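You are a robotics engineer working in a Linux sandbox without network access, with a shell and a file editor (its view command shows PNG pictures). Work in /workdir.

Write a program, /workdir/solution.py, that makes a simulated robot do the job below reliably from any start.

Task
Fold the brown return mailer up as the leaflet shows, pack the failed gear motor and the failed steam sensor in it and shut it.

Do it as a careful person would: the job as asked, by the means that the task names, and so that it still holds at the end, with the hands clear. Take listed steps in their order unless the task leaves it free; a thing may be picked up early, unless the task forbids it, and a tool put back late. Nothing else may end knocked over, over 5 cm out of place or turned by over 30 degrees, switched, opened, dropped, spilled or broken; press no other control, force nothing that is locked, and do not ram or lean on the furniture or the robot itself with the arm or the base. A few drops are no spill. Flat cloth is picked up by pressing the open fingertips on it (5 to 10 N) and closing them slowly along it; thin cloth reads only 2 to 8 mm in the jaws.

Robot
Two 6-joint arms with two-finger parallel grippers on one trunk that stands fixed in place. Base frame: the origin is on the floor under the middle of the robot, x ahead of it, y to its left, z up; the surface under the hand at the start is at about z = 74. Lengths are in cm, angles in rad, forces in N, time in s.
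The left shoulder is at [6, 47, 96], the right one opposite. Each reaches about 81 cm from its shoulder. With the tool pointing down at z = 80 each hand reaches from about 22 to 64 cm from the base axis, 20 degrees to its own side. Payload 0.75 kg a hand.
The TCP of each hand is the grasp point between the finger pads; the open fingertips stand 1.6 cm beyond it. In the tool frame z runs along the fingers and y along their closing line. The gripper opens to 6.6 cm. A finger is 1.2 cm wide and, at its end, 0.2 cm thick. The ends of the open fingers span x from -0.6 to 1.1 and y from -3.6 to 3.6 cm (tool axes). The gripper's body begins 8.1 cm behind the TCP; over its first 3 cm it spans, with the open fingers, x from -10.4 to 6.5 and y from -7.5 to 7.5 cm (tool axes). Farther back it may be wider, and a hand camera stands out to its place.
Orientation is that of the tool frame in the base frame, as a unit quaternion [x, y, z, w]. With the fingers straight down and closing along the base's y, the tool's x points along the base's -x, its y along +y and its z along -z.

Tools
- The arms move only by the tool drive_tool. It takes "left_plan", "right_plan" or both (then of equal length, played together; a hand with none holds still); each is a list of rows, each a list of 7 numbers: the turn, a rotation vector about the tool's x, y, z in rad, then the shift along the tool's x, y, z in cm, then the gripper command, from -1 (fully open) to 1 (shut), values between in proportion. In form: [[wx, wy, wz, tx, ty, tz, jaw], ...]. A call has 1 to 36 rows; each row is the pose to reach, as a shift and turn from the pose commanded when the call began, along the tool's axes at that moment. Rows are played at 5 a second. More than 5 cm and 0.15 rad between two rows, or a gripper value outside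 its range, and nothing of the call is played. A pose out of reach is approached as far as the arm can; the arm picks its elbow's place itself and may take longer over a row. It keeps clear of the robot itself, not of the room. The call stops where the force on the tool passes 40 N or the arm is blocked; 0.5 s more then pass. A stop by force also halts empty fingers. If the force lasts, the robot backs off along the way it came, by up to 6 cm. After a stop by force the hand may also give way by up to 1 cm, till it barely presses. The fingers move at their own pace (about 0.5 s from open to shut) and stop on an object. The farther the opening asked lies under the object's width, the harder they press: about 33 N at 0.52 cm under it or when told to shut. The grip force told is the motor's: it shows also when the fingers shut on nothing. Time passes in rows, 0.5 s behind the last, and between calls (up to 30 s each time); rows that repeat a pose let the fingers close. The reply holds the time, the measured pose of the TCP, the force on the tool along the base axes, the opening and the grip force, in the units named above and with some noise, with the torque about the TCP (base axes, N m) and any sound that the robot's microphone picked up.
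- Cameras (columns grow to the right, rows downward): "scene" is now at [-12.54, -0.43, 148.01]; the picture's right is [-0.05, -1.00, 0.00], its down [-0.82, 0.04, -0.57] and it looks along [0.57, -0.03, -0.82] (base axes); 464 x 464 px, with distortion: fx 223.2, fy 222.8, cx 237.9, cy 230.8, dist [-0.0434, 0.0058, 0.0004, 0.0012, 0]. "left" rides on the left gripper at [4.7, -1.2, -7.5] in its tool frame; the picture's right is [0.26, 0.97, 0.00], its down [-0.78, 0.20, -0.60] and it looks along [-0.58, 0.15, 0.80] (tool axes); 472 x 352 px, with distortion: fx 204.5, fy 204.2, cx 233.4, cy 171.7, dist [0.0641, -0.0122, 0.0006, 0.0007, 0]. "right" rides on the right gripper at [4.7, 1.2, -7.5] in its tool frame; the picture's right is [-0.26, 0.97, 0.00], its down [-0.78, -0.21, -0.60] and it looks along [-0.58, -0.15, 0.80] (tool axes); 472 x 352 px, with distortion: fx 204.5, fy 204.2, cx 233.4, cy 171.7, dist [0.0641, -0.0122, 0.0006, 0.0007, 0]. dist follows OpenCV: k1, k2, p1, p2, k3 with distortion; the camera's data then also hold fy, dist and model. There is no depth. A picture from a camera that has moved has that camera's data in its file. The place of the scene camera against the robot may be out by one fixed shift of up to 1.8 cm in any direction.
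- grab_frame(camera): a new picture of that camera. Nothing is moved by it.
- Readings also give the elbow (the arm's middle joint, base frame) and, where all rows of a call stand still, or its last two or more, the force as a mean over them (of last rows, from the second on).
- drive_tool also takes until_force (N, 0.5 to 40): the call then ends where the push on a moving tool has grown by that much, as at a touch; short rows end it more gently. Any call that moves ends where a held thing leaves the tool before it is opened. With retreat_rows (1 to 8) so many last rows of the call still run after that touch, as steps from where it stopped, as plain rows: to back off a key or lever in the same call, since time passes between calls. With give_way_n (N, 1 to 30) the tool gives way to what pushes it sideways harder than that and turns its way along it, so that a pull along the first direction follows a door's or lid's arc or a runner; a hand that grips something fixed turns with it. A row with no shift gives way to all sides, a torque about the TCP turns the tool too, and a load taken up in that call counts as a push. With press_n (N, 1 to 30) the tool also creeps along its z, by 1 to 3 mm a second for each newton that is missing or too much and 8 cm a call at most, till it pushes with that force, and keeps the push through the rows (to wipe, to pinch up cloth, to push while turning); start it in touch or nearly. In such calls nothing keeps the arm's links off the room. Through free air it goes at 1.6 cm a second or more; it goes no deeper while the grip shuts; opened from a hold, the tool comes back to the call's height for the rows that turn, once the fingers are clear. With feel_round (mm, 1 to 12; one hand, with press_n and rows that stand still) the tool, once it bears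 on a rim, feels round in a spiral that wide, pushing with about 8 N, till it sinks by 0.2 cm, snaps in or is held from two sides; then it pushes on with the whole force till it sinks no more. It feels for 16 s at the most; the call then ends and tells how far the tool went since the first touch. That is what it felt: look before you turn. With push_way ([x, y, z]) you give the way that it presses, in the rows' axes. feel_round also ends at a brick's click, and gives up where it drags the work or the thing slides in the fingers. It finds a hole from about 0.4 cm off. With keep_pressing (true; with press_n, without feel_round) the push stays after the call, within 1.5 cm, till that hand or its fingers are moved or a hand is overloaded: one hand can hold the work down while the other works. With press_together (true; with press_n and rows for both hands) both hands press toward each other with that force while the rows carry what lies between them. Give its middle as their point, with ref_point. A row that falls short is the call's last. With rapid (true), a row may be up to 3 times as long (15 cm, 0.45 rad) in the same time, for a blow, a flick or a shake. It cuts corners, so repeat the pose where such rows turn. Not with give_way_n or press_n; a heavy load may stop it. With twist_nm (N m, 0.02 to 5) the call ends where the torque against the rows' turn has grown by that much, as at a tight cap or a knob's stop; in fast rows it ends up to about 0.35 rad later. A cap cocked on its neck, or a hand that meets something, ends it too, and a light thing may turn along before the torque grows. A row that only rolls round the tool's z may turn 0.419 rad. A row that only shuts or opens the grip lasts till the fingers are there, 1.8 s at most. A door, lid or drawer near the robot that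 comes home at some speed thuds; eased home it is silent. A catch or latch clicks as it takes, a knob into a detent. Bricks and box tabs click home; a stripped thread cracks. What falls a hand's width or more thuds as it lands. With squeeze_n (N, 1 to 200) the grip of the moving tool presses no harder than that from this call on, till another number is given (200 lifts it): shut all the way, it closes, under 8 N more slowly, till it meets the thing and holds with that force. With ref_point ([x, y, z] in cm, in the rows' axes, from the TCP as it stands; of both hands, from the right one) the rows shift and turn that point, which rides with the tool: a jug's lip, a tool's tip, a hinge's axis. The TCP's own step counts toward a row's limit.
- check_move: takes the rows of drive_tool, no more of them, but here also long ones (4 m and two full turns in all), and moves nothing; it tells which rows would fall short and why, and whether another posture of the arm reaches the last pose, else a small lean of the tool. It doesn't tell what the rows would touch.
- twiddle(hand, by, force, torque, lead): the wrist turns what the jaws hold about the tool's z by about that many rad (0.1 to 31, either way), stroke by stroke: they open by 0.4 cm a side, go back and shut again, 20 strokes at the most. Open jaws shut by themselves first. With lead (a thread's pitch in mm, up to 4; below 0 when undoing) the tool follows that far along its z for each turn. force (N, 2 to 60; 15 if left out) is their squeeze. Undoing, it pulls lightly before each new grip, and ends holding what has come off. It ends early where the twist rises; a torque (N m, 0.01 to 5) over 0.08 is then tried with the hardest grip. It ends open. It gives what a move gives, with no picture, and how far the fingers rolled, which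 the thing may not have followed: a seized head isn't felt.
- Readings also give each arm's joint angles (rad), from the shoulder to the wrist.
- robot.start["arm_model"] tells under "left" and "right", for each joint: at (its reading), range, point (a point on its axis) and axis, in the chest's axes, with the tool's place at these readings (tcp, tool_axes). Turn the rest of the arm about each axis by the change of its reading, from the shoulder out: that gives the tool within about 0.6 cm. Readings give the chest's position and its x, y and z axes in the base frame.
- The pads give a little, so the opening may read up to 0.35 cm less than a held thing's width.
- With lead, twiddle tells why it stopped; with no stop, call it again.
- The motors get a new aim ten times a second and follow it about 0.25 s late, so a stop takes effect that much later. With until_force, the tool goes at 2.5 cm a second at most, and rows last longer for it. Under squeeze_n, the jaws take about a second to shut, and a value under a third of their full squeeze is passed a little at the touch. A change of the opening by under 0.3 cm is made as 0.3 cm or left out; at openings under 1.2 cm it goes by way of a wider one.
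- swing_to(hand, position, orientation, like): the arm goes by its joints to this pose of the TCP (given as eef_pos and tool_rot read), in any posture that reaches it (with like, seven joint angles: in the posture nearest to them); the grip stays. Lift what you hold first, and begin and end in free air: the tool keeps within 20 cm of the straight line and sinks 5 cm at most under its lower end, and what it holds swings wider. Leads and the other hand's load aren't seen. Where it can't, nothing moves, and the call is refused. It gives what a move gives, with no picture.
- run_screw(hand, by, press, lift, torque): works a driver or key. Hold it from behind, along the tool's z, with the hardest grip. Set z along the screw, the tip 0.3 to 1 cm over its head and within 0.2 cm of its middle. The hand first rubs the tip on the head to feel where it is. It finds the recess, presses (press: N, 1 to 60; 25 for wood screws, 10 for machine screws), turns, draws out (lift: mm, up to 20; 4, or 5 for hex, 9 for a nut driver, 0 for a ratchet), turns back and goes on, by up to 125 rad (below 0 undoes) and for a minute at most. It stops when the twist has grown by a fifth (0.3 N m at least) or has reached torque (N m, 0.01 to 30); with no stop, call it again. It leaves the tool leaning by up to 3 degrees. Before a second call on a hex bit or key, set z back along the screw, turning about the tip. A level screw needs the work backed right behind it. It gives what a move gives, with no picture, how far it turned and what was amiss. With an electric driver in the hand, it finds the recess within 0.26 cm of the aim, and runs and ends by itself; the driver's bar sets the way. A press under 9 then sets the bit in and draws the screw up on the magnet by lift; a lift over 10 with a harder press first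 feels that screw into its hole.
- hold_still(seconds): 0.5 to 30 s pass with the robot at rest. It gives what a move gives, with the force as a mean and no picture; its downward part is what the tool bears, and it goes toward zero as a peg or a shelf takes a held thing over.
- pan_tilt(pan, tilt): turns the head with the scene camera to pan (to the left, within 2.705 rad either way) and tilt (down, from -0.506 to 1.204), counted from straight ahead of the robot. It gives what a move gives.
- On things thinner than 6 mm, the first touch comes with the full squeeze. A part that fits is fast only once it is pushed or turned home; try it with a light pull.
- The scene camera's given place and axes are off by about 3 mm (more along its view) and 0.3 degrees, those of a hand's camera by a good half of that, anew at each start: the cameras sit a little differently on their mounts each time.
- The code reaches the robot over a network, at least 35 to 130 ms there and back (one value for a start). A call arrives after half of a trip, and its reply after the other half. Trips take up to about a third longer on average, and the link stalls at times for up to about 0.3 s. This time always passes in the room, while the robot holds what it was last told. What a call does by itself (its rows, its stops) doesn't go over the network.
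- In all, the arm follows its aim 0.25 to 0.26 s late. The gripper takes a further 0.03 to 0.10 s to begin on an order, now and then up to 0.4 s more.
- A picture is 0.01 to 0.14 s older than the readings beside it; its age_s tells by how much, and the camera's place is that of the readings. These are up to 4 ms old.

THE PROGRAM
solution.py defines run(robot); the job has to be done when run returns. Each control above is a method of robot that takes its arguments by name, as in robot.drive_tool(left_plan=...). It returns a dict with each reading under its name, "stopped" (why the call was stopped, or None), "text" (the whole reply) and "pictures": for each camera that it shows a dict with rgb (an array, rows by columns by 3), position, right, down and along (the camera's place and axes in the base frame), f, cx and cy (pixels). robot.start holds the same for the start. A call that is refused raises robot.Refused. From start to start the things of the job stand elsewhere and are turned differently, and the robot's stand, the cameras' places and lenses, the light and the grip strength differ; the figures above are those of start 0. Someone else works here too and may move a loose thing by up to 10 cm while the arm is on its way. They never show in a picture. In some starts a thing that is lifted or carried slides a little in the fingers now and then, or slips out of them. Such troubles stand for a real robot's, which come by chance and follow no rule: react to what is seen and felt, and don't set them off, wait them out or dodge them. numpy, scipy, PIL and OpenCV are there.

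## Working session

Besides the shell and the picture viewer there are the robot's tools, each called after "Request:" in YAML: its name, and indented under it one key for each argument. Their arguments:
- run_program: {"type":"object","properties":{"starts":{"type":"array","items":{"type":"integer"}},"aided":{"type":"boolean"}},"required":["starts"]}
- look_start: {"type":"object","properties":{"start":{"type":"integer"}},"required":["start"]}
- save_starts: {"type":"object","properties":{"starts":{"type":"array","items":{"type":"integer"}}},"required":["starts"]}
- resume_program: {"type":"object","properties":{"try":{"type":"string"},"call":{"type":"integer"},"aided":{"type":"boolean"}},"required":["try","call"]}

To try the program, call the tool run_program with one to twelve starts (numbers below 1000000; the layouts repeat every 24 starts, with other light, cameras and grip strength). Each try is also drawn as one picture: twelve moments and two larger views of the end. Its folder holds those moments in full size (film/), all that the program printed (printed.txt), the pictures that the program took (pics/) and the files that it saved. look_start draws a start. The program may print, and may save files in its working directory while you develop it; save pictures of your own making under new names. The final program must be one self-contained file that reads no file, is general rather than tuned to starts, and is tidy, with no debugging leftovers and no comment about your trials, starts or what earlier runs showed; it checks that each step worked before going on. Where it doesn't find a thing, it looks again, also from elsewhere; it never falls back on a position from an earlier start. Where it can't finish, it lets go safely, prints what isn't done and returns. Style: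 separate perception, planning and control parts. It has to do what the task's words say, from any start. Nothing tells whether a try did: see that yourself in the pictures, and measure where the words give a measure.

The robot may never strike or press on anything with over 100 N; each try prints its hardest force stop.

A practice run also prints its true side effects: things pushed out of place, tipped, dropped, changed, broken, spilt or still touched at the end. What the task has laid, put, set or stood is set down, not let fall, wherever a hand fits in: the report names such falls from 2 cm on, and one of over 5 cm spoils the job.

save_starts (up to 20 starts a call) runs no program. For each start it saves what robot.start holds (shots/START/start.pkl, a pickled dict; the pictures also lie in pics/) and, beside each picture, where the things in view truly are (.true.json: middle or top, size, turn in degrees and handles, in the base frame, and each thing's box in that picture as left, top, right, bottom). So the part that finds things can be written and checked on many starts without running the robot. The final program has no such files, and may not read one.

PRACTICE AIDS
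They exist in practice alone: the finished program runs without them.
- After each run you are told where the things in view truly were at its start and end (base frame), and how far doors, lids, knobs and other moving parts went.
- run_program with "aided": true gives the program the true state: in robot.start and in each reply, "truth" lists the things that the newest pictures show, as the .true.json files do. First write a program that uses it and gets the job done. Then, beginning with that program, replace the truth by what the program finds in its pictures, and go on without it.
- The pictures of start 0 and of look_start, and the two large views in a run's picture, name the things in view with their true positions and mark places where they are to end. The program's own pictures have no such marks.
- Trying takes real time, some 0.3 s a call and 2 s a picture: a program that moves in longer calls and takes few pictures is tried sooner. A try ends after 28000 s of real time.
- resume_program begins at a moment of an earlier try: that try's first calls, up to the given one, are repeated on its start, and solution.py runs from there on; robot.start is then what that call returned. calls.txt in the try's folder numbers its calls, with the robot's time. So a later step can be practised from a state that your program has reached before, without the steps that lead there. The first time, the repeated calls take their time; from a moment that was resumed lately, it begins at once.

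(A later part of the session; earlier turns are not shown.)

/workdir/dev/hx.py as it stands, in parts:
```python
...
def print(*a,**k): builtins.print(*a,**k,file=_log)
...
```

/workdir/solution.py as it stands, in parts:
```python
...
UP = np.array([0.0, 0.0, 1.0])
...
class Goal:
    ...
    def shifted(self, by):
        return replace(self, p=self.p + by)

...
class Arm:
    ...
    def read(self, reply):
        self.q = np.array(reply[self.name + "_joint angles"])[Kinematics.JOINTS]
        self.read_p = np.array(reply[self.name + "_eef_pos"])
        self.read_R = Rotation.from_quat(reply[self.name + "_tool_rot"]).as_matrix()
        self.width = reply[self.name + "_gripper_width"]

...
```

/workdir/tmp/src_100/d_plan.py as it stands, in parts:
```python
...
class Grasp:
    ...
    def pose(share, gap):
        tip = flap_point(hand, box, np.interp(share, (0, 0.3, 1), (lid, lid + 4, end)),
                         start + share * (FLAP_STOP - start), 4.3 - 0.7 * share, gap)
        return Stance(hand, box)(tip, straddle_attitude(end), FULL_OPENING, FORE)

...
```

```bash
cd /workdir && cat src/f_job.py
```

```text
from e_ctl import *  #dev


# ---------------------------------------------------------------------------------------------------------------------
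# The job
# ---------------------------------------------------------------------------------------------------------------------

def trials(**ranges):
    """Sets of crease angles to try, each with one crease varied."""
    return [{name: angle} for name, angles in ranges.items() for angle in angles]


LID_STATES = ([{"lid": lid, "flap": 92 if lid > LID_TUCKED else 62} for lid in range(90, -1, -6)]
              + [{"lid": lid, "flap": flap} for lid in (0, 10) for flap in (0, 30)])


class Bench:
    """What all steps share: the hands, the eyes, and the one hand that may be holding the mailer."""

    def __init__(self, robot):
        self.hands = Hands(robot)
        self.kins = {hand: self.hands[hand].kin for hand in SIDE}
        self.eyes = Eyes(self.hands)
        self.pinch = None
        self.rest = None

    @property
    def mailer(self):
        return self.eyes.mailer

    def free_hands(self):
        return [hand for hand in SIDE if not (self.pinch and self.pinch.hand == hand)]

    def look(self, cameras=None, **options):
        return self.eyes.look(self.free_hands() if cameras is None else cameras, **options)

    def park(self, *hands):
        """Takes hands to their lookouts: straight, or by the joints where the wrist has to unwind."""
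        goals = {hand: lookout(hand, self.mailer) for hand in hands or self.free_hands()}
        try:
            self.hands.reach(goals, 4, corrections=0)
        except OutOfReach:
            for hand, goal in goals.items():
                self.hands.swing(hand, goal)
            self.hands.reach(goals, corrections=0)

    def require_card(self, hand, layers=1):
        width = self.hands[hand].width
        require(abs(width + 0.08 - layers * CARD) < 0.16, f"the {hand} jaws hold {width} cm instead of the card")

    def close_on(self, pinch, goal):
        self.hands.move({pinch.hand: [goal.opened(0)] * 2})
        self.require_card(pinch.hand)

    def take(self, pinch):
        """Gets hold of the mailer by a panel that stands up."""
        if self.pinch and (self.pinch.hand, self.pinch.panel) == (pinch.hand, pinch.panel):
            return
        self.release()
        goal = pinch.goal(self.look(), 3.5)
        self.hands.reach({pinch.hand: [goal.backed(12), goal.backed(7.5)]}, within=0.4)
        self.hands.reach({pinch.hand: goal}, step=2, within=0.2)
        self.close_on(pinch, goal)
        self.pinch, self.rest = pinch, goal.opened(0)

    def carry(self, place, angles, bearing=12):
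        """Takes the held mailer to a place, sets the held panel's angle, and bears down on it."""
        hand, here = self.pinch.hand, self.mailer
        there = here.placed(*place).folded(angles)
        if is_at(here, place, 1.2, 3):
            there = here.levelled().folded(angles)
        else:
            self.hands.move({hand: self.rest.shifted(0.6 * UP)})
            self.hands.move({hand: self.pinch.goal(there).shifted(0.6 * UP), OTHER[hand]: lookout(OTHER[hand], there)},
                            step=1.5)
        self.rest, self.eyes.mailer = self.pinch.goal(there), there
        self.hands.reach({hand: self.rest})
        self.bear(bearing)

    def bear(self, newtons):
        self.hands.move({self.pinch.hand: self.rest.pushing(newtons * DOWN)})
        self.require_card(self.pinch.hand, self.pinch.layers)

    def release(self):
        """Lets go of the mailer where it stands on the table."""
        if not self.pinch:
            return
        pinch, self.pinch = self.pinch, None
        self.hands.move({pinch.hand: self.rest})
        if pinch == WING_PINCH:
            self.eyes.expect({"right wing": 102})
            self.hands.move({pinch.hand: WING_SWEEP.leave(Stance(pinch.hand, self.mailer, "lid"))}, step=1.5)
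            self.park(pinch.hand)
        else:
            self.withdraw(pinch.hand, 3.0)

    def withdraw(self, hand, opening):
        """Opens the jaws, draws the hand back along its fingers, and takes it to its lookout."""
        arm = self.hands[hand]
        if arm.goal.force.any():
            self.hands.move({hand: arm.goal.pushing(0 * UP)})
        arm.rebase()
        loose = arm.goal.opened(opening)
        self.hands.move({hand: [loose, loose]}, squeeze_n=200)
        back = loose.backed(8).shifted(UP)
        stance = Stance(hand, self.mailer.levelled())
        x, _, z = stance.local(back.tip)
        self.hands.move({hand: [back, back.shifted(stance.way(max(0, 17 - x), 0, max(0, 13 - z)))]})
        if arm.q[4] < 0:
            self.hands.swing(hand, lookout(hand, self.mailer))
        self.park(hand)


class Job(Bench):
    """The steps of the leaflet."""

    def __init__(self, robot):
        super().__init__(robot)
        self.load = None
        self.over_box = None
        self.packed = {}
        self.clicks_before = {}

    def survey(self):
        """Finds the blank and calibrates the arms and the cameras on it."""
        hands, eyes = self.hands, self.eyes
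        aside = {hand: hands[hand].pose() for hand in SIDE}
        hands.move({hand: replace(pose, p=vec(38, -30 * SIDE[hand], max(pose.p[2], TABLE + 22)))
                    for hand, pose in aside.items()}, step=4)
        eyes.find_blank()
        blank, views = self.mailer, [eyes.scene]
        centred = blank.placed(*np.clip(blank.origin[:2], (35, -8), (42, 8)), 0)
        for tip, pose in SURVEY:
            hands.move({hand: Stance(hand, centred)(tip, pose, FULL_OPENING) for hand in SIDE}, step=4)
            views += [eyes.view(hand) for hand in SIDE]
        self.park()
        eyes.find_blank()
        require(np.linalg.norm(self.mailer.origin - blank.origin) < 0.3
                and abs(self.mailer.heading - blank.heading) < 1, "the mailer was moved during the survey")
        eyes.calibrate(views + [eyes.scene])

    def lift_front_edge(self):
        """Clamps the front wall between a fingertip at its edge and one on the floor panel, and rocks it up."""
        hand, x = plan_edge_clamp(self.kins, self.mailer.levelled())
        hands, arm = self.hands, self.hands[hand]

        def pose(tilt, z=0.35, opening=FULL_OPENING):
            return edge_clamp(stance, x, tilt, z, opening)

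        stance = Stance(hand, self.mailer.levelled())
        hands.move({hand: [pose(-2, 12), pose(-2, 4)]})
        stance = Stance(hand, self.eyes.sight(hand))
        for _ in range(3):
            hands.descend(hand, pose(-2, 0.55), (1.8, 0.8))
            if np.linalg.norm(stance.tip(arm, AFT)[1:] - (EDGE_CLAMP_Y, 0.5)) < 0.2:
                break
            hands.move({hand: pose(-2, 4)})
        hands.move({hand: pose(-2).pushing(20 * DOWN)})
        hands.move({hand: [arm.goal.opened(EDGE_CLAMP_OPENING)] * 3}, squeeze_n=12)
        hands.move({hand: [pose(tilt, opening=arm.width).opened(EDGE_CLAMP_OPENING).pushing(20 * DOWN)
                           for tilt in np.linspace(-2, 33, 11)]}, squeeze_n=20)
        hands.move({hand: arm.goal.shifted(0.3 * UP).pushing(0 * UP)})
        loose = arm.goal.opened(FULL_OPENING)
        hands.move({hand: [loose.shifted(0.5 * UP), loose.shifted(3 * UP).backed(1)]}, step=1, squeeze_n=200)
        self.park(hand)

    def scoop_front_wall(self):
        """With the floor panel held down, one finger slides under the front wall and up along it to a pinch."""
        hands, blank = self.hands, self.mailer.levelled()
        hand, aim = plan_scoop(self.kins, blank)
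        other, pinch = OTHER[hand], first_pinch(hand)
        on_floor = partial(thumb, other, blank, aim)
        hands.move({hand: [scoop(pinch, blank, -11.4, z) for z in (12, 3.5)], other: on_floor(8, 9)})
        seen = self.eyes.sight(hand)
        stance = Stance(hand, seen)
        hands.reach({other: on_floor(z=1.65)}, within=0.3)
        hands.move({other: on_floor(z=0.9)}, step=0.3)
        hands.keep_pressing(other, 16)
        hands.descend(hand, scoop(pinch, seen, -11.2, 0.4), (1.6, 0.7))
        hands.move({hand: scooping_path(pinch, seen)}, step=0.4)
        upright = blank.folded({"front": 85})
        narrowing = stance((pinch.x, -6.2, 4.2), (0, pinch.slope), 2.5, FORE).pushing(stance.way(*AFT))
        hands.move({hand: [narrowing, pinch.goal(upright, 1.0), pinch.goal(upright)]}, step=0.5)
        hands.move({other: [hands[other].pose().shifted(UP), on_floor(9, 9), lookout(other, upright)]})
        self.require_card(hand)
        self.eyes.expect({"front": 85})
        self.pinch = pinch.as_taken(upright, hands[hand])
        self.rest = self.pinch.goal(upright)

    def overfold(self, shape, start, newtons):
        """Takes the held wall far over and keeps it there, so that it springs back to upright."""
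        hand = self.pinch.hand
        self.hands.move({hand: [self.pinch.goal(shape(a)).pushing(newtons * DOWN) for a in arc(start, OVERFOLD)]})
        self.require_card(hand)
        self.hands.wait(15)
        self.hands.move({hand: [self.pinch.goal(shape(a)).pushing(newtons * (a - 85) / 60 * DOWN)
                                for a in arc(OVERFOLD, 85)]})
        self.rest, self.eyes.mailer = self.pinch.goal(shape(85)), shape(85)
        self.require_card(hand)

    def take_front_wall(self):
        """Gets hold of the raised front wall, unless a hand has it already."""
        if not self.pinch:
            self.take(replace(first_pinch(plan_scoop(self.kins, self.look().levelled())[0]), y=-9.3))

    def fold_front_wall(self):
        unknown = trials(front=range(0, 100, 6))
        self.eyes.expect({"front": self.look(unknown=unknown).angles["front"]})
        if self.mailer.angles["front"] < 9:
            self.lift_front_edge()
            self.eyes.expect({"front": self.look(unknown=unknown).angles["front"]})
            require(self.mailer.angles["front"] >= 9, "the front wall's edge did not come up")
        if self.mailer.angles["front"] < 55:
            self.scoop_front_wall()
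        self.take_front_wall()
        hand = self.pinch.hand
        self.carry(for_hand(hand, FRONT_WALL_PLACE), {"front": 82}, bearing=4)
        self.pinch = replace(self.pinch, x=self.pinch.as_taken(self.look(), self.hands[hand]).x)
        level = self.mailer.levelled()
        self.overfold(lambda angle: level.folded({"front": angle}), 82, 8)
        self.eyes.expect({"front": 85})

    def fold_back_wall(self):
        """One hand props the blank up, so that the other one gets at the back wall's ear and leads the wall round."""
        self.take_front_wall()
        hands, prop, start = self.hands, self.pinch, self.eyes.usual["back"]
        holder, hand = prop.hand, OTHER[prop.hand]
        ear = Pinch(hand, hand + " back ear", 8.5, 8.5, 28)

        def shape(base, lift, angle, front=85):
            return propped(base, lift).folded({"front": front, "back": angle, ear.panel: ear_bend(angle)})

        lift, base = np.interp(start, (5, 40), (4.8, 0)), self.mailer.placed(*for_hand(holder, BACK_WALL_PLACE))
        hands.move({holder: self.rest.shifted(UP)})
        self.rest = prop.goal(shape(base, 0, start))
        hands.move({holder: prop.goal(shape(base, 1.5, start, 82)), hand: lookout(hand, base)}, step=1.5)
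        hands.reach({holder: prop.goal(shape(base, lift, start, 74))}, within=0.2)
        self.require_card(holder)
        self.eyes.mailer = propped(base, lift)
        self.eyes.expect({"front": 74})
        seen = self.look(aloft=True)
        outward = Stance(hand, seen.levelled()).way(1, 0, 0)
        goal = ear.goal(seen.folded({ear.panel: ear_bend(start)}), 5.0)
        hands.swing(hand, goal.shifted(8 * outward + 7 * UP), flipped=True)
        hands.reach({hand: goal.shifted(4 * outward + 2 * UP).opened(FULL_OPENING).backed(3)}, within=0.4)
        seen = self.look(aloft=True)
        goal = above_table(ear.goal(seen.folded({ear.panel: ear_bend(start)}), 5.0), 0.8)
        hands.reach({hand: [goal.shifted(6.5 * outward + 1.5 * UP), goal.shifted(6.5 * outward + 0.3 * UP), goal]},
                    step=1.5, within=0.2)
        self.close_on(ear, goal)

        base, prop, raised = seen.levelled(), prop.as_taken(seen, hands[holder]), max(start, 45)
        shapes = [shape(base, lift * left, np.interp(share, (0, 1), (start, raised)), 80)
                  for left, share in ((0.62, 1 / 3), (0.25, 2 / 3), (0, 1))]
        hands.move({hand: map(ear.goal, shapes), holder: map(prop.goal, shapes)}, step=0.7)
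        self.require_card(hand)
        raised = max(raised, 60)
        self.rest, self.eyes.mailer = prop.goal(shapes[-1]), shape(base, 0, raised)
        hands.move({hand: ear.goal(self.mailer).pushing(2 * DOWN)})
        self.release()
        self.pinch, self.rest = ear, ear.goal(self.mailer)
        self.overfold(lambda angle: shape(base, 0, angle), raised, 4)
        self.eyes.expect({"front": 85, "back": 85})
        self.release()
        self.check_walls()

    def check_walls(self):
        seen = self.look(unknown=trials(back=range(0, 100, 8)))
        self.eyes.expect({wall: seen.angles[wall] for wall in ("front", "back")})
        require(seen.angles["back"] > 76, "the back wall does not stay up")

    def sweep(self, hand, sweep):
        stance = Stance(hand, self.look(), sweep.panel)
        self.hands.reach({hand: sweep.approach(stance)}, within=0.25)
        self.hands.move({hand: sweep.stroke(stance) + sweep.squeeze(stance)}, step=0.7)
        self.require_card(hand, 2)
        return stance

    def fold_ear(self, hand, wall):
        self.take((front_pinch if wall == "front" else lid_pinch)(OTHER[hand]))
        self.carry(for_hand(hand, FRONT_EAR_PLACE) if wall == "front" else BOX_PLACE, {wall: 84})
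        stance = self.sweep(hand, EAR_SWEEPS[wall])
        self.hands.move({hand: EAR_SWEEPS[wall].leave(stance)}, step=1.2)
        self.eyes.expect({f"{hand} {wall} ear": 88})
        self.park(hand)

    def raise_side_wall(self, hand):
        """The mailer is lifted so that the shut fingers get under its side; they then push the side upright."""
        hands, holder, stance = self.hands, self.pinch.hand, Stance(hand, self.mailer.levelled())
        hands.move({hand: scraper(stance, 23, 12, 46)})
        hands.move({hand: scraper(stance, 23, 6, 46), holder: self.rest.shifted(3.5 * UP)})
        hands.reach({hand: scraper(stance, 22, 1.4, 46), holder: self.rest.shifted(3.5 * UP)}, within=0.25)
        self.require_card(holder)
        hands.move({hand: scraper(stance, 19, 1.3, 46)}, step=0.5)
        hands.move({hand: scraper(stance, 18.3, 2.6, 42), holder: self.rest}, step=0.5)
        self.bear(10)
        hands.move({hand: [scraper(stance, *point) for point in ((17.2, 4.5), (14.8, 7.2), (11.8, 8.8), (8.5, 9.2))]},
                   step=1)
        outer = hand + " outer"
        require(self.look([], unknown=[{outer: angle} for angle in (0, 40, 85)]).angles[outer] > 65,
                f"the {hand} side wall did not come up")

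    def has_clicked(self, hand):
< truncated lines 304-316 >
...        if self.has_clicked(hand) or hands[hand].width > 1.2:
                    break
                if not hands.push({hand: shut.shifted(depth * along).pushing(18 * along)}, step=0.15):
                    self.bear(10)
                    break
            if self.has_clicked(hand):
                return
            hands.move({hand: [hands[hand].goal.opened(1.8).pushing(0 * UP)] * 2 + [shut.opened(1.8)]})

    def lean_lid(self, degrees):
        self.rest = self.pinch.goal(self.mailer.levelled().folded({"back": 88, "lid": -degrees}))
        self.bear(10)

    def double_side_wall(self, hand):
        """Rolls the raised wall over and locks it, with the lid leaning back to make room for the gripper's body."""
        stance, self.clicks_before[hand] = Stance(hand, self.mailer.levelled()), self.hands.clicks
        self.lean_lid(10)
        for goal in rolling_path(stance):
            self.hands.move({hand: goal}, step=0.5)
        self.seat_tab(hand, stance)
        self.withdraw(hand, 2.2)
        self.lean_lid(0)

    def roll_side_wall(self, hand):
        creases = [f"{hand} {name}" for name in ("outer", "top", "inner")]
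        states = [dict(zip(creases, angles)) for angles in ((0, 0, 0), (20, 0, 0), (40, 5, 5), (50, 30, 10),
                                                            (55, 55, 50), (90, 80, 99))]

        def measure():
            seen = self.look(unknown=states)
            self.eyes.expect({name: seen.angles[name] for name in creases})
            return [seen.angles[name] for name in creases]

        self.take(lid_pinch(OTHER[hand]))
        self.carry(BOX_PLACE, {"back": 88})
        outer, top, inner = measure()
        if not (self.has_clicked(hand) and outer > 80):
            if top + inner < 60:
                self.raise_side_wall(hand)
            else:
                stance = Stance(hand, self.mailer.levelled())
                self.hands.move({hand: [span(stance, (17, 12), (21, 7)), span(stance, (11.5, 9.5), (15.5, 4.4))]})
            self.eyes.expect(states[-1])
            self.double_side_wall(hand)
            require(measure()[0] > 80, f"the {hand} side wall is not locked")
        self.eyes.expect({**states[-1], f"{hand} front ear": 90, f"{hand} back ear": 90})

    def set_for_packing(self):
        self.eyes.expect({"front": 89, "back": 89})
        self.take(lid_pinch(RIGHT))
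        self.carry(BOX_PLACE, {"back": 89}, bearing=0)
        self.release()

    def locate(self, part):
        """The middle and heading of a part on the table; the hands go looking if the head does not see it."""
        def sighting(camera):
            return find_part(self.eyes.view(camera), part, vec(44, 0), 55)

        found, usual = sighting("scene"), LEFT if part.place < 0 else RIGHT
        for hand in (usual, OTHER[usual]):
            if not found:
                for pose in search_poses(hand):
                    self.hands.move({hand: pose}, step=4)
                    found = sighting(hand) or sighting("scene")
                    if found:
                        break
                self.park(hand)
        require(found, f"the {part.name} is not to be seen")
        return found

    def pick(self, grasp, frame):
        """Takes a part from the table and lifts it a little."""
        hands, hand, part = self.hands, grasp.hand, grasp.part
        hands.swing(hand, grasp.overview(frame).shifted(3 * UP))
        goal = grasp.overview(frame)
        for look in range(4):
            hands.reach({hand: goal}, within=0.3)
            found = find_part(self.eyes.view(hand), part, frame.origin, 14)
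            require(found, f"the {part.name} is no longer where it was")
            before, turned = frame, wrapped(found[1] - frame.heading, 180) * part.oblong
            frame = table_frame(found[0], frame.heading + turned)
            if look and np.linalg.norm(frame.origin - before.origin) < 0.7 and abs(turned) < 10:
                break
            goal = grasp.goal(frame, 4.5, opening=FULL_OPENING)
        hands.reach({hand: [grasp.goal(frame, z, opening=FULL_OPENING) for z in (3, 0.55)]}, step=1.5)
        hands.move({hand: [grasp.goal(frame, 0.55)] * 2})
        self.load = grasp
        self.require_load()
        hands.move({hand: grasp.goal(frame, 1.8)})

    def require_load(self):
        part = self.load.part
        require(abs(self.hands[self.load.hand].width + 0.13 - part.width) < 0.5, f"the {part.name} is not in the jaws")

    def set_down(self, goal, clearance):
        """Lowers the load to a goal, lets go of it and rises clear."""
        hands, hand = self.hands, self.load.hand
        hands.reach({hand: goal.shifted(1.2 * UP)}, step=1.5)
        hands.move({hand: goal}, step=0.4)
        self.require_load()
        loose, self.load = goal.opened(self.load.part.width + 0.7), None
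        hands.move({hand: [loose] * 2})
        hands.move({hand: loose.shifted(clearance * UP)})

    def put_aside(self, target):
        """Sets the load down on the table beside the work."""
        hand = self.load.hand
        here, goal = self.hands[hand].goal, self.load.goal(target, 0.55)
        height = TABLE + 10 if abs(here.p[1]) < 16 else here.p[2]
        self.hands.move({hand: [pose.shifted((height - pose.p[2]) * UP) for pose in (here, goal)]}, step=2)
        self.set_down(goal, 12)
        self.hands.swing(hand, lookout(hand, self.mailer))

    def make_room(self, part):
        middle, heading = self.locate(part)
        if in_the_way(middle):
            grasp, frame, target = plan_grasp(self.kins, part, middle, heading, places_aside(nearer_hand(middle)),
                                              pitches=(90, 76, 108))
            self.pick(grasp, frame)
            self.put_aside(target)

    def put_in_box(self, part):
        grasp, frame, _ = plan_grasp(self.kins, part, *self.locate(part), [self.mailer.levelled()], pitches=[76])
        self.pick(grasp, frame)
        hands, hand, (place, height) = self.hands, grasp.hand, place_in_box(part, self.packed)

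        def pose(x, z):
            return grasp.goal(self.mailer.levelled(), z, x)

        hands.move({hand: pose(18, 2.2)}, step=2)
        self.look([OTHER[hand]])
        self.require_load()
        self.over_box = grasp
        hands.reach({hand: [pose(15, 8.2), pose(place * SIDE[hand], 8.2)]}, step=2, within=0.2)
        self.require_load()
        self.set_down(pose(place * SIDE[hand], height), 9.8 - height)

    def look_into_box(self):
        """Notes where the part last carried over the box lies in it, if it does."""
        grasp, box = self.over_box, self.mailer.levelled()
        for x in (grasp.part.place, -grasp.part.place):
            self.hands.move({grasp.hand: grasp.goal(box, 10, x * SIDE[grasp.hand], FULL_OPENING)})
            found = find_in_box(self.eyes.view(grasp.hand), box, grasp.part)
            if found is not None:
                self.packed[grasp.part] = found
                break
        self.over_box = None
        self.hands.move({grasp.hand: grasp.beside(box)})
        self.hands.swing(grasp.hand, lookout(grasp.hand, box))

    def pack(self, part):
        if self.over_box:
            self.hands.swing(self.over_box.hand, self.over_box.beside(self.look().levelled()))
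            self.look_into_box()
        if part not in self.packed:
            self.put_in_box(part)
            self.look_into_box()
        require(part in self.packed, f"the {part.name} is not to be seen in the box")

    def hold_by_wing(self):
        """Folds the right wing and keeps it squeezed against the lid."""
        if self.pinch == WING_PINCH:
            return
        if self.eyes.usual["left wing"] == 0:
            self.take(DEEP_PINCH)
            self.carry(BOX_PLACE, {"back": 89}, bearing=8)
        stance = self.sweep(RIGHT, WING_SWEEP)
        self.eyes.expect({"right wing": 172})
        rest = WING_SWEEP.squeeze(stance)[-1]
        self.hands.move({RIGHT: rest.pushing(8 * DOWN)})
        self.release()
        self.pinch, self.rest = WING_PINCH, rest

    def fold_wings(self):
        self.hold_by_wing()
        stance = self.sweep(LEFT, WING_SWEEP)
        self.hands.wait(2)
        self.hands.move({LEFT: WING_SWEEP.leave(stance)}, step=1.5)
        self.eyes.expect({"left wing": 92})
        self.park(LEFT)

    def fold_flap(self):
        """One finger pushes the tuck flap over while the other hand steadies the lid; the jaws then span both."""
        hands, hand = self.hands, LEFT
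        self.hold_by_wing()
        if not is_at(self.look(), BOX_PLACE, 2, 5):
            self.carry(BOX_PLACE, {}, bearing=8)
            self.look()
        box = self.mailer.levelled()
        stance = Stance(hand, box)
        behind = flap_push(hand, box, 0, 2.0)
        hands.reach({hand: [behind.shifted(stance.way(11, 0.5, 2.5)), behind.shifted(stance.way(0, 0.5, 2)), behind]},
                    within=0.3)
        for angles in (range(10, 91, 10), (100, 110, 120)):
            hands.move({hand: [flap_stroke(hand, box, angle) for angle in angles],
                        RIGHT: [self.rest.pushing(lid_brace(box, angle)) for angle in angles]}, step=0.7)
            hands[hand].rebase()
        hands.move({hand: [straddle(hand, box, 3, 119).pushing(5 * DOWN)] * 2, RIGHT: self.rest.pushing(4 * DOWN)},
                   step=0.5)
        self.release()
        seen = self.look([RIGHT], unknown=trials(flap=range(0, 130, 15)))
        require(seen.angles["flap"] > 95, "the tuck flap is not folded")
        hands.move({hand: straddle(hand, seen.levelled(), 20, 119).pushing(4 * DOWN)}, step=0.5)
        self.back_box()
        self.lower_lid(20)

    def back_box(self):
        *approach, behind = backstop_path(self.mailer.levelled())
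        self.hands.reach({RIGHT: approach}, within=0.3)
        self.hands.reach({RIGHT: behind}, step=0.5)

    def refold_flap(self):
        """Folds the tuck flap again after it has sprung back, with the lid part of the way down."""
        self.back_box()
        seen = self.look([LEFT], unknown=LID_STATES)
        lid = np.clip(seen.angles["lid"] - 8, 10, 40)
        approach, stroke = refolding_path(LEFT, seen, lid)
        self.hands.reach({LEFT: approach})
        self.hands.move({LEFT: stroke}, step=0.5)
        self.hands.reach({LEFT: straddle(LEFT, seen.levelled(), lid, FLAP_STOP)}, step=0.3, corrections=0)
        self.lower_lid(lid)

    def lower_lid(self, start):
        """Keeps the tuck flap lightly squeezed while the lid comes down, until the flap is behind the front wall."""
        hands, hand, box = self.hands, LEFT, self.mailer.levelled()
        stance = Stance(hand, box)
        for lid in arc(start, 66, 12):
            goal = straddle(hand, box, lid, FLAP_STOP).pushing(4 * stance.way(0, sind(lid), -cosd(lid)))
            hands.move({hand: goal.opened(2)}, step=0.5, squeeze_n=5)
            require(hands[hand].width > 2.3, "the tuck flap has slipped out of the fingers")
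        hands.move({hand: straddle(hand, box, 72, 110).pushing(4 * DOWN)}, step=0.5)
        _, y, z = stance.tip(hands[hand], AFT)
        hands[hand].rebase()
        for height, bank, opening, step in ((z - 0.4, 10, 5.0, 0.4), (z - 0.6, 5, FULL_OPENING, 0.5),
                                            (LID_TOP + 0.2, 5, FULL_OPENING, 0.3), (10, 5, FULL_OPENING, 0.7)):
            hands.move({hand: stance((0, y, height), (0, 74, 0, bank), opening, AFT)}, step=step, squeeze_n=200)
        hands.move({RIGHT: backstop_path(box)[1::-1]})
        self.eyes.expect({"lid": 85, "flap": 92})
        self.park()

    def press_lid(self):
        """Pushes the lid's front edge down until it is level with the walls, and keeps it there while it sets."""
        stance = Stance(LEFT, self.mailer.levelled())
        self.hands.reach({LEFT: [on_lid(stance, 12), on_lid(stance, 8.5)]})
        for newtons in (5, 10, 15):
            self.hands.move({LEFT: on_lid(stance, LID_TOP).pushing(newtons * DOWN)}, step=0.3)
            if stance.tip(self.hands[LEFT])[2] < LID_TOP + 0.25:
                break
        self.hands.wait(12)
        self.hands.move({LEFT: on_lid(stance, 10)}, step=1)
        self.park()

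    def measure_lid(self):
        """Looks at the lid from the side; returns its angle and the tuck flap's."""
        self.hands.reach({RIGHT: side_view(RIGHT, self.look(unknown=LID_STATES).levelled())}, corrections=0)
        seen = self.look(unknown=LID_STATES)
        self.eyes.expect({name: seen.angles[name] for name in ("lid", "flap")})
        self.park(RIGHT)
        return seen.angles["lid"], seen.angles["flap"]

    def shut_lid(self):
        lid, flap = (0, 0) if self.pinch else self.measure_lid()
        if lid < LID_TUCKED:
            (self.fold_flap if flap < 45 else self.refold_flap)()
            require(self.measure_lid()[0] > LID_TUCKED, "the tuck flap has not gone in")
        self.press_lid()
        require(self.measure_lid()[0] > 85, "the lid does not stay shut")

    def recover(self):
        """Brings both hands back to their lookouts after a failed attempt."""
        if self.load and abs(self.hands[self.load.hand].width - self.load.part.width) < 1:
            self.put_aside(places_aside(self.load.hand)[0])
        self.load = None
        for hand in self.free_hands():
            self.withdraw(hand, min(max(self.hands[hand].width + 1, 3), FULL_OPENING))
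        self.release()

    def steps(self):
        return [("find the mailer", self.survey),
                *[(f"move the {part.name} out of the way", partial(self.make_room, part)) for part in PARTS],
                ("fold the front wall up", self.fold_front_wall),
                ("fold the back wall up", self.fold_back_wall),
                *[(f"fold the {hand} {wall} ear in", partial(self.fold_ear, hand, wall))
                  for wall in ("front", "back") for hand in (LEFT, RIGHT)],
                *[(f"roll the {hand} side wall in", partial(self.roll_side_wall, hand)) for hand in (RIGHT, LEFT)],
                ("set the box straight", self.set_for_packing),
                *[(f"pack the {part.name}", partial(self.pack, part)) for part in PARTS],
                ("fold the wings", self.fold_wings),
                ("shut the lid", self.shut_lid)]

    def attempt(self, name, step):
        for _ in range(ATTEMPTS):
            try:
                step()
                return True
            except Trouble as trouble:
                print(f"Could not {name}: {trouble}.")
            for _ in range(ATTEMPTS):
                try:
                    self.recover()
                    break
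                except Trouble as trouble:
                    print(f"Could not draw back: {trouble}.")
        return False


def run(robot):
    job = Job(robot)
    steps = job.steps()
    while steps and job.attempt(*steps[0]):
        steps.pop(0)
    print("Not done: " + "; ".join(name for name, _ in steps) + "." if steps else "The mailer is packed and shut.")
```

```bash
cd /workdir && sed -n 1035,1075p solution.py
```

```text
    stance, pose, front = Stance(hand, mailer), straddle_attitude(lid), flap_point(hand, mailer, lid, flap, 3.5, 0.15)
    R, t = mailer.folded({"lid": lid}).frames()["lid"]
    normal, across = stance.axes.T @ R[:, 2], vec(0, cosd(pose[3]), sind(pose[3]))
    opening = (stance.local(t) - front) @ normal / (across @ normal)
    return stance(front + across * opening / 2, pose, opening)


def refolding_path(hand, mailer, end):
    """The front fingertip takes the creased flap round. It drags the flap upwards, so that the lid is not pushed down.

    The lid ends at the given angle.
    """
    lid, start, box = mailer.angles["lid"], mailer.angles["flap"], mailer.levelled()

    def pose(share, gap):
        tip = flap_point(hand, box, np.interp(share, (0, 0.3, 1), (lid, lid + 4, end)),
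                         start + share * (FLAP_STOP - start), 4.3 - 0.7 * share, gap)
        return Stance(hand, box)(tip, straddle_attitude(end), FULL_OPENING, FORE)

    return [pose(0, 1.5).shifted(3 * UP), pose(0, 1.5)], [pose(share, 0.5 - 0.6 * share) for share in np.linspace(0, 1, 9)]


# ---------------------------------------------------------------------------------------------------------------------
# Control
# ---------------------------------------------------------------------------------------------------------------------

class Stopped(Trouble):
    """The robot has cut a move short."""


class OutOfReach(Trouble):
    """A path leaves the arm's reach; nothing has moved."""


class Arm:
    """One arm: its readings, its calibration, and what it was last told."""
    FRICTION_LAG = vec(1.5, 11, 7.5, 2, 4, 1) * 1e-3
    STIFFNESS = vec(60, 240, 210, 30, 100, 15) * 100
    NEWTONS_PER_CM = 12

    def __init__(self, name, start):
```

```bash
cd /workdir && python - <<'E'
p='src/d_plan.py'
t=open(p).read()
old='''    return [pose(0, 1.5).shifted(3 * UP), pose(0, 1.5)], [pose(share, 0.5 - 0.6 * share) for share in np.linspace(0, 1, 9)]
'''
new='''    approach = [pose(0, 1.5).shifted(3 * UP), pose(0, 1.5)]
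    return approach, [pose(share, 0.5 - 0.6 * share) for share in np.linspace(0, 1, 9)]
'''
assert old in t
open(p,'w').write(t.replace(old,new))
E
dev/build
python - <<'E'
import ast,re
src=open('/workdir/solution.py').read()
tree=ast.parse(src)
names=set()
for n in ast.walk(tree):
    if isinstance(n,(ast.FunctionDef,ast.ClassDef)): names.add(n.name)
for n in tree.body:
    if isinstance(n,ast.Assign):
        for t in n.targets:
            for m in ast.walk(t):
                if isinstance(m,ast.Name): names.add(m.id)
    if isinstance(n,(ast.Import,ast.ImportFrom)):
        for a in n.names: names.add((a.asname or a.name).split('.')[0])
for nm in sorted(names):
    if len(re.findall(r'\b'+re.escape(nm)+r'\b',src))<2: print('unused',nm)
E
rm -rf tmp/src_100; cp -r src tmp/src_100; cp solution.py tmp/solution_100.py
```

```text
1890 lines; long: []
unused INWARD
unused __call__
unused __getitem__
unused run
```

```bash
cd /workdir && grep -n "INWARD" src/*.py dev/*.py | head
```

```text
src/d_plan.py:8:FORE, AFT, INWARD = (0, -1, 0), (0, 1, 0), (-1, 0, 0)
```

```bash
cd /workdir && sed -i 's/^FORE, AFT, INWARD = (0, -1, 0), (0, 1, 0), (-1, 0, 0)/FORE, AFT = (0, -1, 0), (0, 1, 0)/' src/d_plan.py && dev/build && rm -rf tmp/src_100; cp -r src tmp/src_100; cp solution.py tmp/solution_100.py; python -c "import solution"
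```

```text
1890 lines; long: []
```

Request:
run_program:
  starts: [74,75,76,77,78,79,80,81,82,83,84,85]

```text
start 74: the program ran to its end; ended at 569 s after 439 calls; force stops 0; side effects: none; picture: runs/100_start74/film.png
truly, at the start (base frame, cm): brown return mailer middle [39.8, -1.9, 74.1], turned -121.0 degrees; failed gear motor middle [48.8, 31.7, 74.9], turned 27.0 degrees; brown return mailer inside top [40.2, -2.1, 74.3], turned -121.0 degrees; failed steam sensor middle [36.8, -23.9, 74.9], turned -167.0 degrees; brown return mailer right outer wall middle [34.0, -11.5, 74.1], turned to -0.0 degrees (shut 90.0, open 0.0); brown return mailer right wall top middle [32.4, -14.3, 74.1], turned to -0.0 degrees (shut 90.0, open 0.0); brown return mailer right front ear middle [28.1, -6.6, 74.1], turned to -0.0 degrees (shut 90.0, open 0.0); brown return mailer right inner wall middle [30.7, -17.0, 74.1], turned to -0.0 degrees (shut 90.0, open 0.0); brown return mailer left front ear middle [38.5, 10.7, 74.1], turned to -0.0 degrees (shut 90.0, open 0.0); brown return mailer right back ear middle [41.2, -14.5, 74.1], turned to 0.0 degrees (shut 90.0, open 0.0); brown return mailer front wall middle [33.2, 2.1, 74.1], turned to 0.0 degrees (shut 90.0, open 0.0); brown return mailer left inner wall middle [48.9, 13.2, 74.1], turned to -0.0 degrees (shut 90.0, open 0.0); brown return mailer left wall top middle [47.3, 10.5, 74.1], turned to -0.0 degrees (shut 90.0, open 0.0); brown return mailer back wall middle [46.5, -5.9, 74.1], turned to -0.0 degrees (shut 90.0, open 0.0); brown return mailer left outer wall middle [45.6, 7.7, 74.1], turned to -0.0 degrees (shut 90.0, open 0.0); brown return mailer right lid wing middle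 [48.3, -17.8, 74.1], turned to 0.0 degrees (shut 90.0, open 0.0)
truly, at the end (base frame, cm): brown return mailer left wall top middle [36.6, 9.1, 80.0], turned to 83.1 degrees (shut 90.0, open 0.0); brown return mailer right wall top middle [35.6, -6.9, 80.0], turned to 81.7 degrees (shut 90.0, open 0.0); brown return mailer left outer wall middle [36.6, 9.4, 77.1], turned to 89.6 degrees (shut 90.0, open 0.0); brown return mailer right outer wall middle [35.6, -7.2, 77.1], turned to 89.6 degrees (shut 90.0, open 0.0); brown return mailer left inner wall middle [36.6, 8.7, 77.2], turned to 96.2 degrees (shut 90.0, open 0.0); brown return mailer right inner wall middle [35.7, -6.5, 77.2], turned to 97.5 degrees (shut 90.0, open 0.0); brown return mailer left lid wing middle [36.7, 8.0, 77.6], turned to 96.4 degrees (shut 90.0, open 0.0); brown return mailer right lid wing middle [35.8, -5.6, 77.7], turned to 103.3 degrees (shut 90.0, open 0.0); brown return mailer lid middle [36.1, 1.1, 79.7], turned to 91.5 degrees (shut 90.0, open 0.0); brown return mailer front wall middle [31.2, 1.4, 77.0], turned to 89.1 degrees (shut 90.0, open 0.0); brown return mailer back wall middle [40.9, 0.8, 77.1], turned to 91.3 degrees (shut 90.0, open 0.0)
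truly, parts that move: brown return mailer right outer wall turns from 90 (shut) to 0 (open) degrees: -0 at the start, -0 to 90.5 on the way, 89.6 at the end; brown return mailer right wall top turns from 90 (shut) to 0 (open) degrees: -0 at the start, -0 to 90.6 on the way, 81.7 at the end; brown return mailer right front ear turns from 90 (shut) to 0 (open) degrees: -0 at the start, -17.5 to 172 on the way, 89.4 at the end; brown return mailer right inner wall turns from 90 (shut) to 0 (open) degrees: -0 at the start, -0 to 109.7 on the way, 97.5 at the end; brown return mailer left front ear turns from 90 (shut) to 0 (open) degrees: -0 at the start, -17.5 to 172 on the way, 89.4 at the end; brown return mailer right back ear turns from 90 (shut) to 0 (open) degrees: 0 at the start, -24.8 to 172 on the way, 89.4 at the end; brown return mailer front wall turns from 90 (shut) to 0 (open) degrees: 0 at the start, 0 to 144.4 on the way, 89.1 at the end; brown return mailer left inner wall turns from 90 (shut) to 0 (open) degrees: -0 at the start, -0 to 108.5 on the way, 96.2 at the end
Could not move the steam sensor out of the way: the steam sensor is not in the jaws.
The mailer is packed and shut.

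start 75: the program ran to its end; ended at 604 s after 443 calls; force stops 0; side effects: none; picture: runs/100_start75/film.png
truly, at the start (base frame, cm): brown return mailer middle [37.6, 1.9, 74.1], turned -122.0 degrees; failed gear motor middle [36.0, 37.5, 74.9], turned 150.0 degrees; brown return mailer inside top [38.0, 1.7, 74.3], turned -122.0 degrees; failed steam sensor middle [46.6, -24.3, 74.9], turned 0.0 degrees; brown return mailer left front ear middle [36.4, 14.6, 74.1], turned to -0.0 degrees (shut 90.0, open 0.0); brown return mailer left inner wall middle [46.9, 17.0, 74.1], turned to -0.0 degrees (shut 90.0, open 0.0); brown return mailer left wall top middle [45.2, 14.3, 74.1], turned to -0.0 degrees (shut 90.0, open 0.0); brown return mailer right wall top middle [30.0, -10.4, 74.1], turned to -0.0 degrees (shut 90.0, open 0.0); brown return mailer right outer wall middle [31.7, -7.6, 74.1], turned to -0.0 degrees (shut 90.0, open 0.0); brown return mailer left outer wall middle [43.5, 11.5, 74.1], turned to -0.0 degrees (shut 90.0, open 0.0); brown return mailer right front ear middle [25.8, -2.6, 74.1], turned to -0.0 degrees (shut 90.0, open 0.0); brown return mailer right inner wall middle [28.4, -13.1, 74.1], turned to -0.0 degrees (shut 90.0, open 0.0); brown return mailer right back ear middle [38.8, -10.7, 74.1], turned to 0.0 degrees (shut 90.0, open 0.0); brown return mailer front wall middle [31.0, 6.0, 74.1], turned to 0.0 degrees (shut 90.0, open 0.0); brown return mailer left back ear middle [49.4, 6.5, 74.1], turned to 0.0 degrees (shut 90.0, open 0.0); brown return mailer back wall middle [44.3, -2.2, 74.1], turned to -0.0 degrees (shut 90.0, open 0.0)
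truly, at the end (base frame, cm): brown return mailer right wall top middle [37.5, -7.8, 80.0], turned to 79.8 degrees (shut 90.0, open 0.0); brown return mailer left wall top middle [38.3, 8.2, 80.0], turned to 81.8 degrees (shut 90.0, open 0.0); brown return mailer right outer wall middle [37.5, -8.2, 77.1], turned to 89.6 degrees (shut 90.0, open 0.0); brown return mailer right inner wall middle [37.5, -7.5, 77.3], turned to 99.3 degrees (shut 90.0, open 0.0); brown return mailer left outer wall middle [38.3, 8.5, 77.1], turned to 89.6 degrees (shut 90.0, open 0.0); brown return mailer right lid wing middle [37.7, -6.5, 77.7], turned to 103.3 degrees (shut 90.0, open 0.0); brown return mailer left inner wall middle [38.2, 7.8, 77.2], turned to 97.4 degrees (shut 90.0, open 0.0); brown return mailer left lid wing middle [38.3, 7.1, 77.6], turned to 96.7 degrees (shut 90.0, open 0.0); brown return mailer lid middle [37.9, 0.2, 79.7], turned to 91.5 degrees (shut 90.0, open 0.0); brown return mailer back wall middle [42.7, 0.0, 77.1], turned to 91.3 degrees (shut 90.0, open 0.0); brown return mailer front wall middle [32.9, 0.4, 77.0], turned to 89.1 degrees (shut 90.0, open 0.0); leaflet middle [72.4, 3.2, 87.3], turned -86.0 degrees
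truly, parts that move: brown return mailer left front ear turns from 90 (shut) to 0 (open) degrees: -0 at the start, -17.3 to 172 on the way, 89.4 at the end; brown return mailer left inner wall turns from 90 (shut) to 0 (open) degrees: -0 at the start, -0 to 109.4 on the way, 97.4 at the end; brown return mailer left wall top turns from 90 (shut) to 0 (open) degrees: -0 at the start, -0 to 99.4 on the way, 81.8 at the end; brown return mailer right wall top turns from 90 (shut) to 0 (open) degrees: -0 at the start, -0 to 92.8 on the way, 79.8 at the end; brown return mailer right outer wall turns from 90 (shut) to 0 (open) degrees: -0 at the start, -0 to 90.6 on the way, 89.6 at the end; brown return mailer left outer wall turns from 90 (shut) to 0 (open) degrees: -0 at the start, -0 to 90.4 on the way, 89.6 at the end; brown return mailer right front ear turns from 90 (shut) to 0 (open) degrees: -0 at the start, -17.3 to 172 on the way, 89.4 at the end; brown return mailer right inner wall turns from 90 (shut) to 0 (open) degrees: -0 at the start, -0 to 102.1 on the way, 99.3 at the end
Could not roll the right side wall in: the right side wall did not come up.
Could not pack the steam sensor: the steam sensor is no longer where it was.
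The mailer is packed and shut.

start 76: the program ran to its end; ended at 585 s after 416 calls; force stops 0; side effects: none; picture: runs/100_start76/film.png
truly, at the start (base frame, cm): brown return mailer middle [35.3, -12.4, 74.1], turned -109.0 degrees; failed gear motor middle [52.3, 30.8, 74.9], turned 99.0 degrees; brown return mailer inside top [35.7, -12.5, 74.3], turned -109.0 degrees; failed steam sensor middle [49.6, -34.3, 74.9], turned -114.0 degrees; brown return mailer right outer wall middle [31.7, -23.1, 74.1], turned to -0.0 degrees (shut 90.0, open 0.0); brown return mailer right back ear middle [39.3, -24.5, 74.1], turned to 0.0 degrees (shut 90.0, open 0.0); brown return mailer right wall top middle [30.6, -26.1, 74.1], turned to -0.0 degrees (shut 90.0, open 0.0); brown return mailer right inner wall middle [29.6, -29.1, 74.1], turned to -0.0 degrees (shut 90.0, open 0.0); brown return mailer right front ear middle [24.8, -19.5, 74.1], turned to -0.0 degrees (shut 90.0, open 0.0); brown return mailer back wall middle [42.7, -14.9, 74.1], turned to -0.0 degrees (shut 90.0, open 0.0); brown return mailer right lid wing middle [46.9, -26.2, 74.1], turned to 0.0 degrees (shut 90.0, open 0.0); brown return mailer front wall middle [28.0, -9.9, 74.1], turned to 0.0 degrees (shut 90.0, open 0.0); brown return mailer lid middle [50.0, -17.4, 74.1], turned to -0.0 degrees (shut 90.0, open 0.0); brown return mailer left front ear middle [31.4, -0.4, 74.1], turned to -0.0 degrees (shut 90.0, open 0.0); brown return mailer left back ear middle [45.9, -5.3, 74.1], turned to 0.0 degrees (shut 90.0, open 0.0); brown return mailer left outer wall middle [39.0, -1.8, 74.1], turned to -0.0 degrees (shut 90.0, open 0.0)
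truly, at the end (base frame, cm): brown return mailer right wall top middle [36.4, -7.6, 80.0], turned to 79.5 degrees (shut 90.0, open 0.0); brown return mailer left wall top middle [36.4, 8.5, 80.0], turned to 80.8 degrees (shut 90.0, open 0.0); brown return mailer right outer wall middle [36.4, -7.9, 77.1], turned to 89.6 degrees (shut 90.0, open 0.0); brown return mailer right inner wall middle [36.4, -7.2, 77.3], turned to 99.7 degrees (shut 90.0, open 0.0); brown return mailer right lid wing middle [36.6, -6.3, 77.7], turned to 103.3 degrees (shut 90.0, open 0.0); brown return mailer left outer wall middle [36.4, 8.8, 77.1], turned to 89.6 degrees (shut 90.0, open 0.0); brown return mailer left inner wall middle [36.4, 8.1, 77.2], turned to 98.4 degrees (shut 90.0, open 0.0); brown return mailer left lid wing middle [36.6, 7.4, 77.6], turned to 96.8 degrees (shut 90.0, open 0.0); brown return mailer lid middle [36.5, 0.5, 79.7], turned to 91.5 degrees (shut 90.0, open 0.0); brown return mailer back wall middle [41.3, 0.5, 77.1], turned to 91.3 degrees (shut 90.0, open 0.0); brown return mailer front wall middle [31.5, 0.5, 77.0], turned to 89.1 degrees (shut 90.0, open 0.0); leaflet middle [70.6, -18.4, 87.3], turned -101.0 degrees
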